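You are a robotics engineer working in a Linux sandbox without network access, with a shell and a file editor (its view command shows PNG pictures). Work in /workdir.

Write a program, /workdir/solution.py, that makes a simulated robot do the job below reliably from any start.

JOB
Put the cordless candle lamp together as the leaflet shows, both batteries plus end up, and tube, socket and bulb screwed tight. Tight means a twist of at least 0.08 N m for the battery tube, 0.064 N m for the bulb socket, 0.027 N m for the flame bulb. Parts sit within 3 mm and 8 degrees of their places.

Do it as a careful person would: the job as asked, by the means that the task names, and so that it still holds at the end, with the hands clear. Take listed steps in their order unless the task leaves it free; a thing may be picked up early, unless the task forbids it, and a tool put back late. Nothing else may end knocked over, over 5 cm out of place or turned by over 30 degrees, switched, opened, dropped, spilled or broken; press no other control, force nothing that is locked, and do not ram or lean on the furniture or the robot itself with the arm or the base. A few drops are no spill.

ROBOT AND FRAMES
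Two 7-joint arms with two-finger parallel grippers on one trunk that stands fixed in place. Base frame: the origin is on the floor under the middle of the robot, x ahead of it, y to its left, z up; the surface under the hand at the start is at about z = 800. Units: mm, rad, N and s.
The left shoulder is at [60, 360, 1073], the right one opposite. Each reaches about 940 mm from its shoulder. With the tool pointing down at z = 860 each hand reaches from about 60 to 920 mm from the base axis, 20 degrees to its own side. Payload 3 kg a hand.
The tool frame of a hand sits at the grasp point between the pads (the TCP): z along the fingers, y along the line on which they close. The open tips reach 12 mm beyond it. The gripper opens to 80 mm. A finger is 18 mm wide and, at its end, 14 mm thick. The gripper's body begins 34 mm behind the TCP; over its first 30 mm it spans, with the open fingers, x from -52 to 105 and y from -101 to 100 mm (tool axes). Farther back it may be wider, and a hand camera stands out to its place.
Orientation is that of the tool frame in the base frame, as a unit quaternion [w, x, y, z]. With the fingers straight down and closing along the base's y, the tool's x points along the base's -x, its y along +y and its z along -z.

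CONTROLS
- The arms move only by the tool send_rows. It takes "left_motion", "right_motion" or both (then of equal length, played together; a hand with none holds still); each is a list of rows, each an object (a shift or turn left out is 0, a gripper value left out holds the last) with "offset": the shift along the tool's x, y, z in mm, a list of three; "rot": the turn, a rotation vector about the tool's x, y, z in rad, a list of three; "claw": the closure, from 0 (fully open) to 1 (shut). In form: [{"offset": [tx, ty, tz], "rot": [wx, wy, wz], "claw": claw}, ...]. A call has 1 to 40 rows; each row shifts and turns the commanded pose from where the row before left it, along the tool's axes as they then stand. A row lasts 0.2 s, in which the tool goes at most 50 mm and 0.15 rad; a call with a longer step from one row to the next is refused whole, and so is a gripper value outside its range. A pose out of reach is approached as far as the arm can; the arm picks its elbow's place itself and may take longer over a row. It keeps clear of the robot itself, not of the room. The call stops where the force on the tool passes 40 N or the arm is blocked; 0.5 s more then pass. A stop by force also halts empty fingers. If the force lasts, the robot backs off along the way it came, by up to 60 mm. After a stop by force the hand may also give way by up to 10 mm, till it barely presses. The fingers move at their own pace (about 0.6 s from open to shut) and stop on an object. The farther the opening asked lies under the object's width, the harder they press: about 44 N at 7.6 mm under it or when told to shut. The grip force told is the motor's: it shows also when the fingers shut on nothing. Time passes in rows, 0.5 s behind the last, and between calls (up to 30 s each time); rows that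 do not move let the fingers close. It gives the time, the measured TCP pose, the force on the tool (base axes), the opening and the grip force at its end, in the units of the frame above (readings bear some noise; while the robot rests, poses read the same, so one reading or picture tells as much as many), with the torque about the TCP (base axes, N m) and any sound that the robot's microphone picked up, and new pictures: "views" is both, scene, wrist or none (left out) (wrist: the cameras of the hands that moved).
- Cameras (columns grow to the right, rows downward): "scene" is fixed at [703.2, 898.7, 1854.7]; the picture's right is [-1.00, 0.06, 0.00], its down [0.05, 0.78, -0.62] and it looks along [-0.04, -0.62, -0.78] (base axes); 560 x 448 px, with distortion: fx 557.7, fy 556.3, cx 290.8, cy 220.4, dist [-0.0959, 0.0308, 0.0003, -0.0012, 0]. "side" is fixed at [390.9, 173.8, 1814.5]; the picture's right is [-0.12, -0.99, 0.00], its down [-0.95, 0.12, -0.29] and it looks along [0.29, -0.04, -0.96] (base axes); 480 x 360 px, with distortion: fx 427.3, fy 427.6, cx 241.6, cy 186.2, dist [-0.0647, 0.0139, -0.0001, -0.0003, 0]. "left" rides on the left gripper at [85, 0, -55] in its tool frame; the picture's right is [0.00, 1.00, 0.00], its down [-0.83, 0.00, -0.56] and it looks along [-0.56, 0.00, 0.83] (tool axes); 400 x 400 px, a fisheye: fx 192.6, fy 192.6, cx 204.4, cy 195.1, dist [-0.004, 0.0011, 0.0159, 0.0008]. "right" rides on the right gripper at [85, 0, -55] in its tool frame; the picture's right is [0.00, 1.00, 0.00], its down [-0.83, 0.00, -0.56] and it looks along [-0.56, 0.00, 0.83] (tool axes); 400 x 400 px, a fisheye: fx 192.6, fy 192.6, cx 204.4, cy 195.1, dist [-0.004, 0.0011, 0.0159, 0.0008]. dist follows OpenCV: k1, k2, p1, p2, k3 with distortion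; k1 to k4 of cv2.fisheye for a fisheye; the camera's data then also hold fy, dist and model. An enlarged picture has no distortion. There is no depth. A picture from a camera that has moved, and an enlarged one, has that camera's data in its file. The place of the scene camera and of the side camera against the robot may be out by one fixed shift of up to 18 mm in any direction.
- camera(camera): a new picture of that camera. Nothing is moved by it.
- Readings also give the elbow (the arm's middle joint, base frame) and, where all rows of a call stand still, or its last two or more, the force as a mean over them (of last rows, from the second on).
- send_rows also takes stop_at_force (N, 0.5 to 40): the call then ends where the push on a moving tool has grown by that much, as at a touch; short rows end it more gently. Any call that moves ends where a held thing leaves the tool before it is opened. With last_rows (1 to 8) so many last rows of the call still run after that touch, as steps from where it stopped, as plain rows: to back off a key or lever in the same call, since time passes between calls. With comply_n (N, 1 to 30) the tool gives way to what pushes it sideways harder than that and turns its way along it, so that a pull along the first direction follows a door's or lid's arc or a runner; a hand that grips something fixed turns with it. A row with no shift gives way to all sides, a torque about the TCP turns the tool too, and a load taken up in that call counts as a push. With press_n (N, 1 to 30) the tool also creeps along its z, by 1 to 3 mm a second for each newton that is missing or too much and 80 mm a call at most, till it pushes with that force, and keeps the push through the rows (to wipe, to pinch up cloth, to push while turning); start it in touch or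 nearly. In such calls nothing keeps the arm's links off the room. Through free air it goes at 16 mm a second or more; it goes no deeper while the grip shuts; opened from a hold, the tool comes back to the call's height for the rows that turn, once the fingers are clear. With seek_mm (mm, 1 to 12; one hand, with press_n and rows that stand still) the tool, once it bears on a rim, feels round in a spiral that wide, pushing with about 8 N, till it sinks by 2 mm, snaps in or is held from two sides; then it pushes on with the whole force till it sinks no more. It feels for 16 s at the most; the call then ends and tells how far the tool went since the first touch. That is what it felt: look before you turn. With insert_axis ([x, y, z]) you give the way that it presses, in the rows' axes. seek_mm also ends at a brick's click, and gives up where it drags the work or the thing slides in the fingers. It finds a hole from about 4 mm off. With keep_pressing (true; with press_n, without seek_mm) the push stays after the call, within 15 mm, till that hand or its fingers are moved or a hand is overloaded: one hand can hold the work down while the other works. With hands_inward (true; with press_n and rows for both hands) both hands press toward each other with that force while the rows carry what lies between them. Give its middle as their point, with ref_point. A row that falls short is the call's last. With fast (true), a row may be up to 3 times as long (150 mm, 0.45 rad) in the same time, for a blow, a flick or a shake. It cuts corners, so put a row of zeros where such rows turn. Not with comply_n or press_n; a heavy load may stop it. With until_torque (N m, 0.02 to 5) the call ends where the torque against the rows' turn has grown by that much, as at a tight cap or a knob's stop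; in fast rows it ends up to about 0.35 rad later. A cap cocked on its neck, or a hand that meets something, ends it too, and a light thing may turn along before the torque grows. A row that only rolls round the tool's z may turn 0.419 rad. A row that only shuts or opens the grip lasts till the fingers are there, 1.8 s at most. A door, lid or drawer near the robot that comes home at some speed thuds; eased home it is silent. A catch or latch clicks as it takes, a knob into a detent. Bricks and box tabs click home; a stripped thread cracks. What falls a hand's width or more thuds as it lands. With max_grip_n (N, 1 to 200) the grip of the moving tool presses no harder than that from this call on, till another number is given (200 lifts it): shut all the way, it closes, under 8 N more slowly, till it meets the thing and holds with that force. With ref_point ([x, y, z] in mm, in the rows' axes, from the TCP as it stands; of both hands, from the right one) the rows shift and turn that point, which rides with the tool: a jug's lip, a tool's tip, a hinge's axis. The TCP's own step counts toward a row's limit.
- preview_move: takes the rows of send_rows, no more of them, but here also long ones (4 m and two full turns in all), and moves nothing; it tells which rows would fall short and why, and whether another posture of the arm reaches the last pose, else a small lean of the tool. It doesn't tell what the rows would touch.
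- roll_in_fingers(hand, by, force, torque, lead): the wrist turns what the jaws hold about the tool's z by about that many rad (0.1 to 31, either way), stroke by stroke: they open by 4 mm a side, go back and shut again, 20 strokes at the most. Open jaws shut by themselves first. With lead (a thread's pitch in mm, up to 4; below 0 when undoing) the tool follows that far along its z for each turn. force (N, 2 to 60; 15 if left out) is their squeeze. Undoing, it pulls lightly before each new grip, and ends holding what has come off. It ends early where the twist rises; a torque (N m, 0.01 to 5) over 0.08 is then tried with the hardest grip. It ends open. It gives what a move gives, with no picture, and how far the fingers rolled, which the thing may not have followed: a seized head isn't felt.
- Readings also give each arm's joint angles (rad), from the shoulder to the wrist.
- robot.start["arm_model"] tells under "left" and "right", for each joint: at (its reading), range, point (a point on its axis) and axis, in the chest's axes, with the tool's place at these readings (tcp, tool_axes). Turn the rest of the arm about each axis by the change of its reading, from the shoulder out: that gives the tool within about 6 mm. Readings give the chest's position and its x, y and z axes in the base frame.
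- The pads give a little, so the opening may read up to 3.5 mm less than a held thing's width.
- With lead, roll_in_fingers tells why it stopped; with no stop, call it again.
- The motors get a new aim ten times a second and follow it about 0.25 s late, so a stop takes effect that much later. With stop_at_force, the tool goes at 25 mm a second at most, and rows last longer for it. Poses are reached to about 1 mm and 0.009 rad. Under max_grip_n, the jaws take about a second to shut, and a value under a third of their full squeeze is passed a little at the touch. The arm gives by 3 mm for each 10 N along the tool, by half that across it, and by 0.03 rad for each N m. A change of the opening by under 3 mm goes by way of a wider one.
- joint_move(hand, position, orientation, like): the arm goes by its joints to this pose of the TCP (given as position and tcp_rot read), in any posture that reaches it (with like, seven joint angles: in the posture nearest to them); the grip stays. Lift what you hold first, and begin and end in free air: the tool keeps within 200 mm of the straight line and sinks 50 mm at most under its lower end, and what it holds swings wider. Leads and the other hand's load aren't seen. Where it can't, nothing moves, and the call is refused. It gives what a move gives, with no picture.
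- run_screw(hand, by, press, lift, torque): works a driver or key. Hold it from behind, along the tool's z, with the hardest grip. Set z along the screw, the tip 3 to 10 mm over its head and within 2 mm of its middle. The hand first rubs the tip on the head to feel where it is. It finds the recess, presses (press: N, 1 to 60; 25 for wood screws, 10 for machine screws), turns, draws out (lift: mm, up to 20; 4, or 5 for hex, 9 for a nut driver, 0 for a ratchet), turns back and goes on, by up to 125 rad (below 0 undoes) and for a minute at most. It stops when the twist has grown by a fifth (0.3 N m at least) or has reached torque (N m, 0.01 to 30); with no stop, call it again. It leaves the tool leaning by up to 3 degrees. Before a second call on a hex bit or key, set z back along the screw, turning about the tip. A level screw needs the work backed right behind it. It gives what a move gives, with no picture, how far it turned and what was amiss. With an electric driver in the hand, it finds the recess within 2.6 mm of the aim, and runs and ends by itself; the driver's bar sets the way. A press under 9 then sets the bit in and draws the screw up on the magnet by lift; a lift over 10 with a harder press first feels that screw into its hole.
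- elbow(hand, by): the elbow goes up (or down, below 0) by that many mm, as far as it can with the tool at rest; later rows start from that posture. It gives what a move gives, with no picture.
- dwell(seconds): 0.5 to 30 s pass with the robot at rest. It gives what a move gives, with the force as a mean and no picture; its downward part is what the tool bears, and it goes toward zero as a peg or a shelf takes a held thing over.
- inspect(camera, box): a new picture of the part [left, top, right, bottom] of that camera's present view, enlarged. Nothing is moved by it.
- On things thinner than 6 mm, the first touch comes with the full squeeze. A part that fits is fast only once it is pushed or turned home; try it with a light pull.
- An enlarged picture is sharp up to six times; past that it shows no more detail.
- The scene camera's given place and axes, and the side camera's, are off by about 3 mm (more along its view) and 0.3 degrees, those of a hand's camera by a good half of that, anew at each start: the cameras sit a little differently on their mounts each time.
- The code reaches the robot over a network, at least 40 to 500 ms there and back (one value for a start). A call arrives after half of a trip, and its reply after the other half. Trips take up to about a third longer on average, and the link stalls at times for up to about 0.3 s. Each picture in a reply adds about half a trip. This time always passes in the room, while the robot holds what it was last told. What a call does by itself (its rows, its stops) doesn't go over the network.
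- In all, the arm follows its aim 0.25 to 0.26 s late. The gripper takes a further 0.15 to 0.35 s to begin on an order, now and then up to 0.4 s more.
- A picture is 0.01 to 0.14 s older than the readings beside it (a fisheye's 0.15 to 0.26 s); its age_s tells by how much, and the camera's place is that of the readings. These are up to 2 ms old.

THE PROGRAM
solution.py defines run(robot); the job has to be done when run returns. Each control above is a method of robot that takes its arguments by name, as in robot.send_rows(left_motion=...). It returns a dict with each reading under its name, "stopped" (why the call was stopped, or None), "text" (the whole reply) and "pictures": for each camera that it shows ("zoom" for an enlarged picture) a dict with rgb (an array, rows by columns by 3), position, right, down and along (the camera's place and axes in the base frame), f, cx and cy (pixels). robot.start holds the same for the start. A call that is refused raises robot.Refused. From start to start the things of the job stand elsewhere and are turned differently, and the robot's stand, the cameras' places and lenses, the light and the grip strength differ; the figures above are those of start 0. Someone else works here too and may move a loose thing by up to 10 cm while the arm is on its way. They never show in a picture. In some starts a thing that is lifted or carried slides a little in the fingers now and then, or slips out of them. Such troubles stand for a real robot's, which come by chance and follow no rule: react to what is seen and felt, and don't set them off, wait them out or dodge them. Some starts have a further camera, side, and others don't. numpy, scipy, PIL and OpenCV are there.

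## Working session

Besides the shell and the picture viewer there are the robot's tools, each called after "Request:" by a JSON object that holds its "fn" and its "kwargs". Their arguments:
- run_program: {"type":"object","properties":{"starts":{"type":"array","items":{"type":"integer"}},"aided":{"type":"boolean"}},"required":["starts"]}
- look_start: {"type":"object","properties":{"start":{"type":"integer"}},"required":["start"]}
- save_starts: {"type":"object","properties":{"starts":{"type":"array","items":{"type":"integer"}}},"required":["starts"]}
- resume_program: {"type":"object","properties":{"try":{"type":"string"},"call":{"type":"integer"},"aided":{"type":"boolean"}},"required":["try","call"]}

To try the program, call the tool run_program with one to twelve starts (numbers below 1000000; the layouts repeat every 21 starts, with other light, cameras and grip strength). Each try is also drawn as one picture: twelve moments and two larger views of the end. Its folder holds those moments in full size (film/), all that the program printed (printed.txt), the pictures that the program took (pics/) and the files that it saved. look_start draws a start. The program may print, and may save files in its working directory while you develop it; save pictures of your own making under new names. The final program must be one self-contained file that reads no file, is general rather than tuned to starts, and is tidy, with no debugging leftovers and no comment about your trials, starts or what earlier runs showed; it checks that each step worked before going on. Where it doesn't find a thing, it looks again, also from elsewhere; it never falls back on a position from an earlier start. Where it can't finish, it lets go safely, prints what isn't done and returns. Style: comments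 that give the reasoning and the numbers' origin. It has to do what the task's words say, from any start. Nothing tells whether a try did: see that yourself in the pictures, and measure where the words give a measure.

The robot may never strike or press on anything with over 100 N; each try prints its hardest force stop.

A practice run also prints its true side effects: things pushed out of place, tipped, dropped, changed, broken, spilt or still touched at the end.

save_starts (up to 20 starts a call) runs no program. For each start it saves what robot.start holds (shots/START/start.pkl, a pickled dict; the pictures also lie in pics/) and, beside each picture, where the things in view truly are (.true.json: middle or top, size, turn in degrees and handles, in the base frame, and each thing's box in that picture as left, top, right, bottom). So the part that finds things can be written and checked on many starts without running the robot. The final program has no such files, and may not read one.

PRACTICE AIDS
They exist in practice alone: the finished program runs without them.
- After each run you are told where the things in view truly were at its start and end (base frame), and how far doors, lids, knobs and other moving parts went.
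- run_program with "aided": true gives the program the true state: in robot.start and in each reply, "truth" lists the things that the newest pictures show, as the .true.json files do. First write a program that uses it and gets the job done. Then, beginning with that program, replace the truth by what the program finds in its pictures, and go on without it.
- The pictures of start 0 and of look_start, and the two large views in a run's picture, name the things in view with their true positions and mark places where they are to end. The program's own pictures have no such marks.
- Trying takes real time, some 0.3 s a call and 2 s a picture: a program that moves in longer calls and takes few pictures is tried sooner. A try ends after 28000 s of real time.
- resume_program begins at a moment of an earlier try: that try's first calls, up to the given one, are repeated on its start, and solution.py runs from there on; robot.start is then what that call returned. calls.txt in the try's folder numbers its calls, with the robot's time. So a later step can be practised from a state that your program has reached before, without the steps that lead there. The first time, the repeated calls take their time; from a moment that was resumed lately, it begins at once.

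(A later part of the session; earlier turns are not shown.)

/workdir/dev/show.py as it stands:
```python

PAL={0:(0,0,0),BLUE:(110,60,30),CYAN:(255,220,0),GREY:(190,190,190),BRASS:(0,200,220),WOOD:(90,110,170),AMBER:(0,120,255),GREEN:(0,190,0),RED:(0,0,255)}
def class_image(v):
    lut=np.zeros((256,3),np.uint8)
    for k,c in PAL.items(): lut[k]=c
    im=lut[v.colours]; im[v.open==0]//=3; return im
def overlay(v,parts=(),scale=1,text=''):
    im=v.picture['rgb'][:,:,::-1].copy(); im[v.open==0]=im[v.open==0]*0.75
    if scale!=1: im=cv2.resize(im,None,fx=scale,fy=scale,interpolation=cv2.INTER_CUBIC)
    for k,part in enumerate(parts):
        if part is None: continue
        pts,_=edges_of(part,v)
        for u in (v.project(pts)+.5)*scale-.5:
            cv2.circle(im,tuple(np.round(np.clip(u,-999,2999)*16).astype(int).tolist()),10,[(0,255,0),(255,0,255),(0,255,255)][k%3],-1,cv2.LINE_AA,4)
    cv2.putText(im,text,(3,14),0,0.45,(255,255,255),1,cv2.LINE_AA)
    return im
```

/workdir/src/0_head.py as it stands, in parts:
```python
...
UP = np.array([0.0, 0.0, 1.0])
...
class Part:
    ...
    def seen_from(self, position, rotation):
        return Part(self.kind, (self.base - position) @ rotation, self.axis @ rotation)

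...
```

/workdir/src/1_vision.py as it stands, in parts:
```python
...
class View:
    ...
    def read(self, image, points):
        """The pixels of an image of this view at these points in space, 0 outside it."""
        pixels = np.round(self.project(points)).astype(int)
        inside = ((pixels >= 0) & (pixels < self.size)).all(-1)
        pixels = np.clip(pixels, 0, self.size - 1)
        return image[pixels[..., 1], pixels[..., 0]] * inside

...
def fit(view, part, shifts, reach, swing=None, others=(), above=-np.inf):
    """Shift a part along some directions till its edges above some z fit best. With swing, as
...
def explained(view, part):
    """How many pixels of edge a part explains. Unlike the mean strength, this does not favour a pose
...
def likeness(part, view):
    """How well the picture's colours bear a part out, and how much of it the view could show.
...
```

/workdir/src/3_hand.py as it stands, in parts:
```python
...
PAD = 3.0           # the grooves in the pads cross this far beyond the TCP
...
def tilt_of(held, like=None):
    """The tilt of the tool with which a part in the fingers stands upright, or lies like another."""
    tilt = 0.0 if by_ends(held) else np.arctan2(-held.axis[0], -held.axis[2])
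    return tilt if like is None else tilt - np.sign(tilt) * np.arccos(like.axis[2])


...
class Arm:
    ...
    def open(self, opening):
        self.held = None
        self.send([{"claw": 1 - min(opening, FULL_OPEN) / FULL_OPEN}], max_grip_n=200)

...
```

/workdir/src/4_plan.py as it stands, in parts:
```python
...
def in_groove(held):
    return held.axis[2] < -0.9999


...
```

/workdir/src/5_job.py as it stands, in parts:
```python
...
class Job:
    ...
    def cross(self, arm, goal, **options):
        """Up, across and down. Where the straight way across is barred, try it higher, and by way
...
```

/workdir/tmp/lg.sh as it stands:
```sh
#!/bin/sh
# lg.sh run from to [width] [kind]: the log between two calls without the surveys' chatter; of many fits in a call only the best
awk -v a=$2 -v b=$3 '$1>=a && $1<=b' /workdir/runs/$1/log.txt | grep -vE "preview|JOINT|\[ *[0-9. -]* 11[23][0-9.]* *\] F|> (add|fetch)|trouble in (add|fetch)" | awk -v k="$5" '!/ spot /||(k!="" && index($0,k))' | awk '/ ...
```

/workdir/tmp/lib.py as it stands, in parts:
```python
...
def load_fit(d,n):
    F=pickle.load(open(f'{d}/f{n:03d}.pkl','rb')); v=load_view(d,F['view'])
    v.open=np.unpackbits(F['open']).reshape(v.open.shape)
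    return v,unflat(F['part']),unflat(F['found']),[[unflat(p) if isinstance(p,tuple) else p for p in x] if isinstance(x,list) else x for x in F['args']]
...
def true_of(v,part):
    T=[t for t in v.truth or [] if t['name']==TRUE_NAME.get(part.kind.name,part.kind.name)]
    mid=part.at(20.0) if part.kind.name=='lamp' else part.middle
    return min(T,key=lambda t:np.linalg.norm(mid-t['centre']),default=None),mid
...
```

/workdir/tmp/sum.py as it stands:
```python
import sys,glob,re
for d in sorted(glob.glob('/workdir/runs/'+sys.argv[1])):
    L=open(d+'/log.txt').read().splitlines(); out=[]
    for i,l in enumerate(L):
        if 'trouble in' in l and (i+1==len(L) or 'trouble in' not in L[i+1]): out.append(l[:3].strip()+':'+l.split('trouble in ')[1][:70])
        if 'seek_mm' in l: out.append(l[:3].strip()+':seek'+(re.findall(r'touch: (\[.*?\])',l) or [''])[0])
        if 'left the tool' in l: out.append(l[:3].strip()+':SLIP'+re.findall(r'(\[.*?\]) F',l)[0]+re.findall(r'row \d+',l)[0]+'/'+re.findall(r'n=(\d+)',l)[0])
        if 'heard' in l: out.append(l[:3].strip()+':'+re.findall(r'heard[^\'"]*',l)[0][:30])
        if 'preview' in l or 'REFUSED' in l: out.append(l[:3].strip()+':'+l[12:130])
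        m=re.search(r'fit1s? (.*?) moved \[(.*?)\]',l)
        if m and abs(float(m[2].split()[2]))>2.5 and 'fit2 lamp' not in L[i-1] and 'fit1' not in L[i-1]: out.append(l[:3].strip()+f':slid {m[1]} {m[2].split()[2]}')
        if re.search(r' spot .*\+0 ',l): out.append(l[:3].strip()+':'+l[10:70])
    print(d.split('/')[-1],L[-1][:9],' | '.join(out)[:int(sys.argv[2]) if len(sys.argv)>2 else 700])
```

Request:
{"fn": "run_program", "kwargs": {"starts": [258,259,260,261,262,263,264,265,266,267], "aided": true}}

```text
start 258: the program ran to its end; ended at 710 s after 329 calls; force stops 0; side effects: none; picture: runs/051_start258/film.png
truly, at the start (base frame, mm): weighted lamp foot middle [735.0, -35.0, 820.0], turned -103.0 degrees; battery middle [704.0, -122.0, 825.0], turned 40.0 degrees; battery middle [589.0, -131.0, 825.0], turned 53.0 degrees; candle sleeve middle [898.0, -271.0, 848.0], turned 92.0 degrees; holly ring middle [614.0, 38.0, 808.0], turned -36.0 degrees; battery tube middle [772.0, -159.0, 860.0], turned 86.0 degrees; bulb socket middle [598.0, 272.0, 811.0], turned 169.0 degrees; flame bulb middle [619.0, -319.0, 829.0], turned 161.0 degrees; drilled parts block middle [680.0, -250.0, 810.0], turned -90.0 degrees; leaflet middle [823.0, 269.0, 933.0], turned -93.0 degrees
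truly, at the end (base frame, mm): weighted lamp foot middle [688.0, -38.0, 820.0], turned -115.0 degrees; battery middle [688.0, -38.0, 923.0], turned 25.0 degrees; battery middle [688.0, -38.0, 873.0], turned 47.0 degrees; candle sleeve middle [688.0, -39.0, 892.0], turned 125.0 degrees; holly ring middle [689.0, -39.0, 852.0], turned -54.0 degrees; battery tube middle [688.0, -38.0, 890.0], turned 83.0 degrees; bulb socket middle [688.0, -38.0, 954.0], turned 98.0 degrees; flame bulb middle [688.0, -38.0, 984.0], turned -138.0 degrees
truly, parts that move: top wrapping sideboard drawer slides from 0 (shut) to 308 (open) mm: 0 at the start, 0 to 0 on the way, 0 at the end; right wrapping sideboard door turns from 0 (shut) to 108 (open) degrees: 0 at the start, 0 to 0 on the way, 0 at the end; middle wrapping sideboard drawer slides from 0 (shut) to 308 (open) mm: 0 at the start, 0 to 0 on the way, 0 at the end
Step 7, attempt 1: the bulb socket left the fingers.
Step 7, attempt 2: the bulb socket is not where it was.
Step 8, attempt 1: the flame bulb left the fingers.
The lamp is together.
robot time 710 s, calls 329, real 1006 s

start 259: the program ran to its end; ended at 740 s after 306 calls; force stops 0; side effects: none; picture: runs/051_start259/film.png
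truly, at the start (base frame, mm): weighted lamp foot middle [810.0, -84.0, 820.0], turned 115.0 degrees; battery middle [709.0, -246.0, 825.0], turned -114.0 degrees; battery middle [667.0, -31.0, 825.0], turned -77.0 degrees; candle sleeve middle [907.0, -116.0, 848.0], turned 17.0 degrees; holly ring middle [707.0, 43.0, 808.0], turned 12.0 degrees; battery tube middle [869.0, -213.0, 860.0], turned -43.0 degrees; bulb socket middle [755.0, 113.0, 811.0], turned 96.0 degrees; flame bulb middle [680.0, -285.0, 829.0], turned -154.0 degrees; drilled parts block middle [780.0, -300.0, 810.0], turned -90.0 degrees; leaflet middle [920.0, 234.0, 933.0], turned -90.0 degrees; tissue box middle [829.0, 601.0, 836.0], turned -72.0 degrees; top wrapping sideboard drawer middle [774.0, 250.0, 630.0], slid to 0.0 (shut 0.0, open 308.0)
truly, at the end (base frame, mm): weighted lamp foot middle [770.0, -117.0, 820.0], turned -14.0 degrees; battery middle [770.0, -118.0, 923.0], turned -88.0 degrees; battery middle [770.0, -117.0, 873.0], turned -92.0 degrees; candle sleeve middle [771.0, -117.0, 892.0], turned -66.0 degrees; holly ring middle [770.0, -118.0, 852.0], turned -6.0 degrees; battery tube middle [770.0, -117.0, 890.0], turned -141.0 degrees; bulb socket middle [770.0, -117.0, 954.0], turned -5.0 degrees; flame bulb middle [770.0, -117.0, 984.0], turned -150.0 degrees
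truly, parts that move: top wrapping sideboard drawer slides from 0 (shut) to 308 (open) mm: 0 at the start, 0 to 0 on the way, 0 at the end; right wrapping sideboard door turns from 0 (shut) to 108 (open) degrees: 0 at the start, 0 to 0 on the way, 0 at the end; middle wrapping sideboard drawer slides from 0 (shut) to 308 (open) mm: 0 at the start, 0 to 0 on the way, 0 at the end
Step 3, attempt 1: the battery left the fingers.
Step 7, attempt 1: the bulb socket left the fingers.
The lamp is together.
robot time 739 s, calls 306, real 1025 s

start 260: the program ran to its end; ended at 719 s after 313 calls; force stops 0; side effects: none; picture: runs/051_start260/film.png
truly, at the start (base frame, mm): weighted lamp foot middle [666.0, 190.0, 820.0], turned 109.0 degrees; battery middle [640.0, -273.0, 825.0], turned 1.0 degrees; battery middle [832.0, -403.0, 825.0], turned -54.0 degrees; candle sleeve middle [734.0, -130.0, 848.0], turned -22.0 degrees; holly ring middle [633.0, 2.0, 808.0], turned 136.0 degrees; battery tube middle [801.0, -154.0, 860.0], turned 170.0 degrees; bulb socket middle [731.0, -58.0, 811.0], turned 173.0 degrees; flame bulb middle [896.0, -165.0, 829.0], turned -177.0 degrees; drilled parts block middle [730.0, -350.0, 810.0], turned -90.0 degrees; leaflet middle [889.0, 170.0, 933.0], turned -90.0 degrees
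truly, at the end (base frame, mm): weighted lamp foot middle [672.0, 192.0, 820.0], turned 94.0 degrees; battery middle [672.0, 192.0, 923.0], turned 84.0 degrees; candle sleeve middle [673.0, 192.0, 892.0], turned 116.0 degrees; holly ring middle [673.0, 192.0, 852.0], turned 132.0 degrees; battery tube middle [672.0, 192.0, 890.0], turned -89.0 degrees; bulb socket middle [672.0, 192.0, 954.0], turned -156.0 degrees; flame bulb middle [672.0, 192.0, 984.0], turned 144.0 degrees; drilled parts block middle [730.0, -350.0, 810.0], turned -90.0 degrees
truly, parts that move: top wrapping sideboard drawer slides from 0 (shut) to 308 (open) mm: 0 at the start, 0 to 0 on the way, 0 at the end; right wrapping sideboard door turns from 0 (shut) to 108 (open) degrees: 0 at the start, 0 to 0 on the way, 0 at the end
Step 5, attempt 1: the candle sleeve left the fingers.
Step 6, attempt 1: the holly ring left the fingers.
The lamp is together.
robot time 719 s, calls 313, real 1023 s

start 261: the program ran to its end; ended at 667 s after 324 calls; force stops 0; side effects: none; picture: runs/051_start261/film.png
truly, at the start (base frame, mm): weighted lamp foot middle [833.0, -352.0, 820.0], turned -174.0 degrees; battery middle [562.0, -230.0, 825.0], turned 27.0 degrees; battery middle [568.0, -157.0, 825.0], turned -176.0 degrees; candle sleeve middle [585.0, -352.0, 848.0], turned -76.0 degrees; holly ring middle [677.0, -27.0, 808.0], turned -70.0 degrees; battery tube middle [745.0, -129.0, 860.0], turned -25.0 degrees; bulb socket middle [575.0, 118.0, 811.0], turned 106.0 degrees; flame bulb middle [830.0, -233.0, 829.0], turned -112.0 degrees; drilled parts block middle [680.0, -350.0, 810.0], turned -90.0 degrees; leaflet middle [829.0, 170.0, 933.0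], turned -91.0 degrees
truly, at the end (base frame, mm): weighted lamp foot middle [790.0, -421.0, 820.0], turned -138.0 degrees; battery middle [789.0, -421.0, 873.0], turned 11.0 degrees; battery middle [790.0, -421.0, 923.0], turned 151.0 degrees; candle sleeve middle [790.0, -422.0, 892.0], turned -78.0 degrees; holly ring middle [790.0, -421.0, 852.0], turned -71.0 degrees; battery tube middle [790.0, -421.0, 890.0], turned -44.0 degrees; bulb socket middle [790.0, -421.0, 954.0], turned 62.0 degrees; flame bulb middle [790.0, -421.0, 984.0], turned -104.0 degrees; drilled parts block middle [680.0, -350.0, 810.0], turned -90.0 degrees; tissue box middle [729.0, 552.0, 836.0], turned -72.0 degrees
truly, parts that move: top wrapping sideboard drawer slides from 0 (shut) to 308 (open) mm: 0 at the start, 0 to 0 on the way, 0 at the end; right wrapping sideboard door turns from 0 (shut) to 108 (open) degrees: 0 at the start, 0 to 0 on the way, 0 at the end; middle wrapping sideboard drawer slides from 0 (shut) to 308 (open) mm: 0 at the start, 0 to 0 on the way, 0 at the end
Step 2, attempt 1: the foot is not where it was.
Step 2, attempt 1: the battery tube left the fingers.
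Step 4, attempt 1: the battery left the fingers.
The lamp is together.
robot time 667 s, calls 324, real 972 s

start 262: the program ran to its end; ended at 588 s after 291 calls; force stops 0; side effects: none; picture: runs/051_start262/film.png
truly, at the start (base frame, mm): weighted lamp foot middle [713.0, 31.0, 820.0], turned -15.0 degrees; battery middle [631.0, 101.0, 825.0], turned -78.0 degrees; battery middle [857.0, -289.0, 825.0], turned 78.0 degrees; candle sleeve middle [767.0, -93.0, 848.0], turned -59.0 degrees; holly ring middle [650.0, 294.0, 808.0], turned -20.0 degrees; battery tube middle [611.0, -65.0, 860.0], turned 76.0 degrees; bulb socket middle [601.0, 211.0, 811.0], turned 114.0 degrees; flame bulb middle [758.0, -199.0, 829.0], turned -30.0 degrees; drilled parts block middle [680.0, -200.0, 810.0], turned -90.0 degrees; leaflet middle [830.0, 329.0, 933.0], turned -92.0 degrees
truly, at the end (base frame, mm): weighted lamp foot middle [715.0, 32.0, 820.0], turned -22.0 degrees; battery middle [715.0, 32.0, 873.0], turned -94.0 degrees; battery middle [715.0, 31.0, 923.0], turned 148.0 degrees; candle sleeve middle [714.0, 32.0, 892.0], turned -14.0 degrees; holly ring middle [713.0, 32.0, 852.0], turned -72.0 degrees; battery tube middle [715.0, 32.0, 890.0], turned 72.0 degrees; bulb socket middle [715.0, 32.0, 954.0], turned 87.0 degrees; flame bulb middle [715.0, 32.0, 984.0], turned 58.0 degrees
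truly, parts that move: top wrapping sideboard drawer slides from 0 (shut) to 308 (open) mm: 0 at the start, 0 to 0 on the way, 0 at the end; middle wrapping sideboard drawer slides from 0 (shut) to 308 (open) mm: 0 at the start, 0 to 0 on the way, 0 at the end
Step 2, attempt 1: the battery tube left the fingers.
Step 7, attempt 1: the bulb socket left the fingers.
The lamp is together.
robot time 588 s, calls 291, real 796 s

start 263: the program ran to its end; ended at 654 s after 314 calls; force stops 0; side effects: none; picture: runs/051_start263/film.png
truly, at the start (base frame, mm): weighted lamp foot middle [696.0, -88.0, 820.0], turned -36.0 degrees; battery middle [824.0, -157.0, 825.0], turned 7.0 degrees; battery middle [583.0, -304.0, 825.0], turned 156.0 degrees; candle sleeve middle [775.0, -271.0, 848.0], turned -120.0 degrees; holly ring middle [599.0, 59.0, 808.0], turned -165.0 degrees; battery tube middle [867.0, -41.0, 860.0], turned 4.0 degrees; bulb socket middle [566.0, -17.0, 811.0], turned 25.0 degrees; flame bulb middle [583.0, -384.0, 829.0], turned -10.0 degrees; leaflet middle [833.0, 229.0, 933.0], turned -91.0 degrees; drilled parts block middle [680.0, -300.0, 810.0], turned -90.0 degrees
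truly, at the end (base frame, mm): weighted lamp foot middle [697.0, -85.0, 820.0], turned -42.0 degrees; battery middle [698.0, -86.0, 873.0], turned 153.0 degrees; candle sleeve middle [698.0, -86.0, 892.0], turned -101.0 degrees; holly ring middle [697.0, -85.0, 852.0], turned 172.0 degrees; battery tube middle [697.0, -85.0, 890.0], turned 39.0 degrees; bulb socket middle [697.0, -85.0, 954.0], turned -9.0 degrees; flame bulb middle [697.0, -85.0, 984.0], turned 5.0 degrees; drilled parts block middle [680.0, -300.0, 810.0], turned -90.0 degrees; tissue box middle [729.0, 602.0, 836.0], turned -72.0 degrees
truly, parts that move: top wrapping sideboard drawer slides from 0 (shut) to 308 (open) mm: 0 at the start, 0 to 0 on the way, 0 at the end; right wrapping sideboard door turns from 0 (shut) to 108 (open) degrees: 0 at the start, 0 to 0 on the way, 0 at the end
Step 5, attempt 1: the candle sleeve left the fingers.
Step 6, attempt 1: the holly ring left the fingers.
Step 7, attempt 1: the bulb socket left the fingers.
The lamp is together.
robot time 654 s, calls 314, real 969 s

start 264: the program ran to its end; ended at 674 s after 301 calls; force stops 0; side effects: none; picture: runs/051_start264/film.png
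truly, at the start (base frame, mm): weighted lamp foot middle [835.0, -158.0, 820.0], turned 31.0 degrees; battery middle [871.0, -306.0, 825.0], turned 73.0 degrees; battery middle [668.0, -86.0, 825.0], turned -111.0 degrees; candle sleeve middle [659.0, -172.0, 848.0], turned 111.0 degrees; holly ring middle [624.0, 236.0, 808.0], turned -113.0 degrees; battery tube middle [791.0, -318.0, 860.0], turned 143.0 degrees; bulb socket middle [625.0, -80.0, 811.0], turned -124.0 degrees; flame bulb middle [828.0, -386.0, 829.0], turned -48.0 degrees; leaflet middle [827.0, 142.0, 933.0], turned -90.0 degrees; drilled parts block middle [680.0, -350.0, 810.0], turned -90.0 degrees; tissue box middle [729.0, 552.0, 836.0], turned -72.0 degrees; top wrapping sideboard drawer middle [674.0, 200.0, 630.0], slid to 0.0 (shut 0.0, open 308.0)
truly, at the end (base frame, mm): weighted lamp foot middle [627.0, 117.0, 820.0], turned 65.0 degrees; battery middle [627.0, 117.0, 923.0], turned 154.0 degrees; battery middle [627.0, 117.0, 873.0], turned -51.0 degrees; candle sleeve middle [628.0, 117.0, 892.0], turned 58.0 degrees; holly ring middle [627.0, 117.0, 852.0], turned -109.0 degrees; battery tube middle [627.0, 117.0, 890.0], turned -172.0 degrees; bulb socket middle [627.0, 117.0, 954.0], turned -105.0 degrees; flame bulb middle [627.0, 117.0, 984.0], turned 12.0 degrees; drilled parts block middle [680.0, -350.0, 810.0], turned -90.0 degrees; tissue box middle [729.0, 552.0, 836.0], turned -72.0 degrees
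truly, parts that move: top wrapping sideboard drawer slides from 0 (shut) to 308 (open) mm: 0 at the start, 0 to 0 on the way, 0 at the end; middle wrapping sideboard drawer slides from 0 (shut) to 308 (open) mm: 0 at the start, 0 to 0 on the way, 0 at the end; right wrapping sideboard door turns from 0 (shut) to 108 (open) degrees: 0 at the start, 0 to 0 on the way, 0 at the end
Step 2, attempt 1: the battery tube left the fingers.
Step 5, attempt 1: the candle sleeve left the fingers.
The lamp is together.
robot time 674 s, calls 301, real 999 s

start 265: the program ran to its end; ended at 1096 s after 437 calls; force stops 0; side effects: none; picture: runs/051_start265/film.png
truly, at the start (base frame, mm): weighted lamp foot middle [645.0, 251.0, 820.0], turned 180.0 degrees; battery middle [584.0, -101.0, 825.0], turned 178.0 degrees; battery middle [611.0, -183.0, 825.0], turned 96.0 degrees; candle sleeve middle [828.0, -231.0, 848.0], turned 73.0 degrees; holly ring middle [596.0, -12.0, 808.0], turned 45.0 degrees; battery tube middle [847.0, -111.0, 860.0], turned -126.0 degrees; bulb socket middle [726.0, 55.0, 811.0], turned -13.0 degrees; flame bulb middle [765.0, 2.0, 829.0], turned 157.0 degrees; drilled parts block middle [680.0, -200.0, 810.0], turned -90.0 degrees; leaflet middle [821.0, 299.0, 933.0], turned -90.0 degrees; top wrapping sideboard drawer middle [674.0, 350.0, 630.0], slid to 0.0 (shut 0.0, open 308.0)
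truly, at the end (base frame, mm): weighted lamp foot middle [650.0, 255.0, 820.0], turned 160.0 degrees; battery middle [650.0, 255.0, 923.0], turned -21.0 degrees; battery middle [650.0, 255.0, 873.0], turned 62.0 degrees; candle sleeve middle [650.0, 255.0, 892.0], turned 151.0 degrees; holly ring middle [650.0, 255.0, 852.0], turned 72.0 degrees; battery tube middle [650.0, 255.0, 890.0], turned -72.0 degrees; bulb socket middle [650.0, 255.0, 954.0], turned 2.0 degrees; flame bulb middle [650.0, 255.0, 984.0], turned 47.0 degrees
truly, parts that move: top wrapping sideboard drawer slides from 0 (shut) to 308 (open) mm: 0 at the start, 0 to 0 on the way, 0 at the end; middle wrapping sideboard drawer slides from 0 (shut) to 308 (open) mm: 0 at the start, 0 to 0 on the way, 0 at the end; right wrapping sideboard door turns from 0 (shut) to 108 (open) degrees: 0 at the start, 0 to 0 on the way, 0 at the end
Step 2, attempt 1: the foot left the fingers.
Step 3, attempt 1: the battery left the fingers.
Step 4, attempt 1: the battery does not go on.
Step 4, attempt 2: the battery left the fingers.
Step 4, attempt 3: the battery does not go on.
Step 4, attempt 4: the battery cannot be set on the lamp as it is held.
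Step 6, attempt 1: the holly ring left the fingers.
The lamp is together.
robot time 1096 s, calls 437, real 1473 s

start 266: the program ran to its end; ended at 637 s after 301 calls; force stops 0; side effects: none; picture: runs/051_start266/film.png
truly, at the start (base frame, mm): weighted lamp foot middle [632.0, -52.0, 820.0], turned 160.0 degrees; battery middle [728.0, -1.0, 825.0], turned 158.0 degrees; battery middle [564.0, -235.0, 825.0], turned -168.0 degrees; candle sleeve middle [862.0, -145.0, 848.0], turned -100.0 degrees; holly ring middle [610.0, 115.0, 808.0], turned -120.0 degrees; battery tube middle [593.0, -293.0, 860.0], turned -145.0 degrees; bulb socket middle [644.0, 277.0, 811.0], turned 166.0 degrees; flame bulb middle [735.0, -115.0, 829.0], turned 40.0 degrees; drilled parts block middle [680.0, -300.0, 810.0], turned -90.0 degrees; leaflet middle [785.0, 237.0, 933.0], turned -91.0 degrees
truly, at the end (base frame, mm): weighted lamp foot middle [621.0, -12.0, 820.0], turned 150.0 degrees; battery middle [622.0, -12.0, 923.0], turned -39.0 degrees; battery middle [622.0, -12.0, 873.0], turned -155.0 degrees; candle sleeve middle [621.0, -11.0, 892.0], turned -54.0 degrees; holly ring middle [620.0, -12.0, 852.0], turned -90.0 degrees; battery tube middle [621.0, -12.0, 890.0], turned -124.0 degrees; bulb socket middle [621.0, -12.0, 954.0], turned 62.0 degrees; flame bulb middle [621.0, -12.0, 984.0], turned 39.0 degrees; tissue box middle [729.0, 601.0, 836.0], turned -72.0 degrees; drilled parts block middle [680.0, -300.0, 810.0], turned -90.0 degrees
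truly, parts that move: top wrapping sideboard drawer slides from 0 (shut) to 308 (open) mm: 0 at the start, 0 to 0 on the way, 0 at the end; right wrapping sideboard door turns from 0 (shut) to 108 (open) degrees: 0 at the start, 0 to 0 on the way, 0 at the end; middle wrapping sideboard drawer slides from 0 (shut) to 308 (open) mm: 0 at the start, 0 to 0 on the way, 0 at the end
Step 4, attempt 1: the battery left the fingers.
Step 7, attempt 1: the bulb socket left the fingers.
The lamp is together.
robot time 637 s, calls 301, real 1055 s

start 267: the program ran to its end; ended at 751 s after 344 calls; force stops 0; side effects: none; picture: runs/051_start267/film.png
truly, at the start (base frame, mm): weighted lamp foot middle [625.0, -90.0, 820.0], turned -174.0 degrees; battery middle [801.0, -314.0, 825.0], turned 17.0 degrees; battery middle [716.0, -61.0, 825.0], turned -36.0 degrees; candle sleeve middle [752.0, -337.0, 848.0], turned -174.0 degrees; holly ring middle [594.0, 164.0, 808.0], turned -160.0 degrees; battery tube middle [743.0, -198.0, 860.0], turned 55.0 degrees; bulb socket middle [668.0, 27.0, 811.0], turned -65.0 degrees; flame bulb middle [816.0, -457.0, 829.0], turned -58.0 degrees; leaflet middle [829.0, 180.0, 933.0], turned -90.0 degrees; drilled parts block middle [680.0, -350.0, 810.0], turned -90.0 degrees
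truly, at the end (base frame, mm): weighted lamp foot middle [627.0, -90.0, 820.0], turned -177.0 degrees; battery middle [627.0, -90.0, 923.0], turned 30.0 degrees; battery middle [627.0, -89.0, 873.0], turned -25.0 degrees; candle sleeve middle [627.0, -90.0, 892.0], turned -161.0 degrees; holly ring middle [626.0, -89.0, 852.0], turned 172.0 degrees; battery tube middle [627.0, -90.0, 890.0], turned 63.0 degrees; bulb socket middle [627.0, -90.0, 954.0], turned -84.0 degrees; flame bulb middle [627.0, -90.0, 984.0], turned -24.0 degrees; drilled parts block middle [680.0, -350.0, 810.0], turned -90.0 degrees; tissue box middle [729.0, 551.0, 836.0], turned -72.0 degrees
truly, parts that move: top wrapping sideboard drawer slides from 0 (shut) to 308 (open) mm: 0 at the start, 0 to 0 on the way, 0 at the end; middle wrapping sideboard drawer slides from 0 (shut) to 308 (open) mm: 0 at the start, 0 to 0 on the way, 0 at the end
Step 5, attempt 1: the candle sleeve left the fingers.
Step 7, attempt 1: the bulb socket left the fingers.
Step 8, attempt 1: the flame bulb left the fingers.
The lamp is together.
robot time 750 s, calls 344, real 985 s
```

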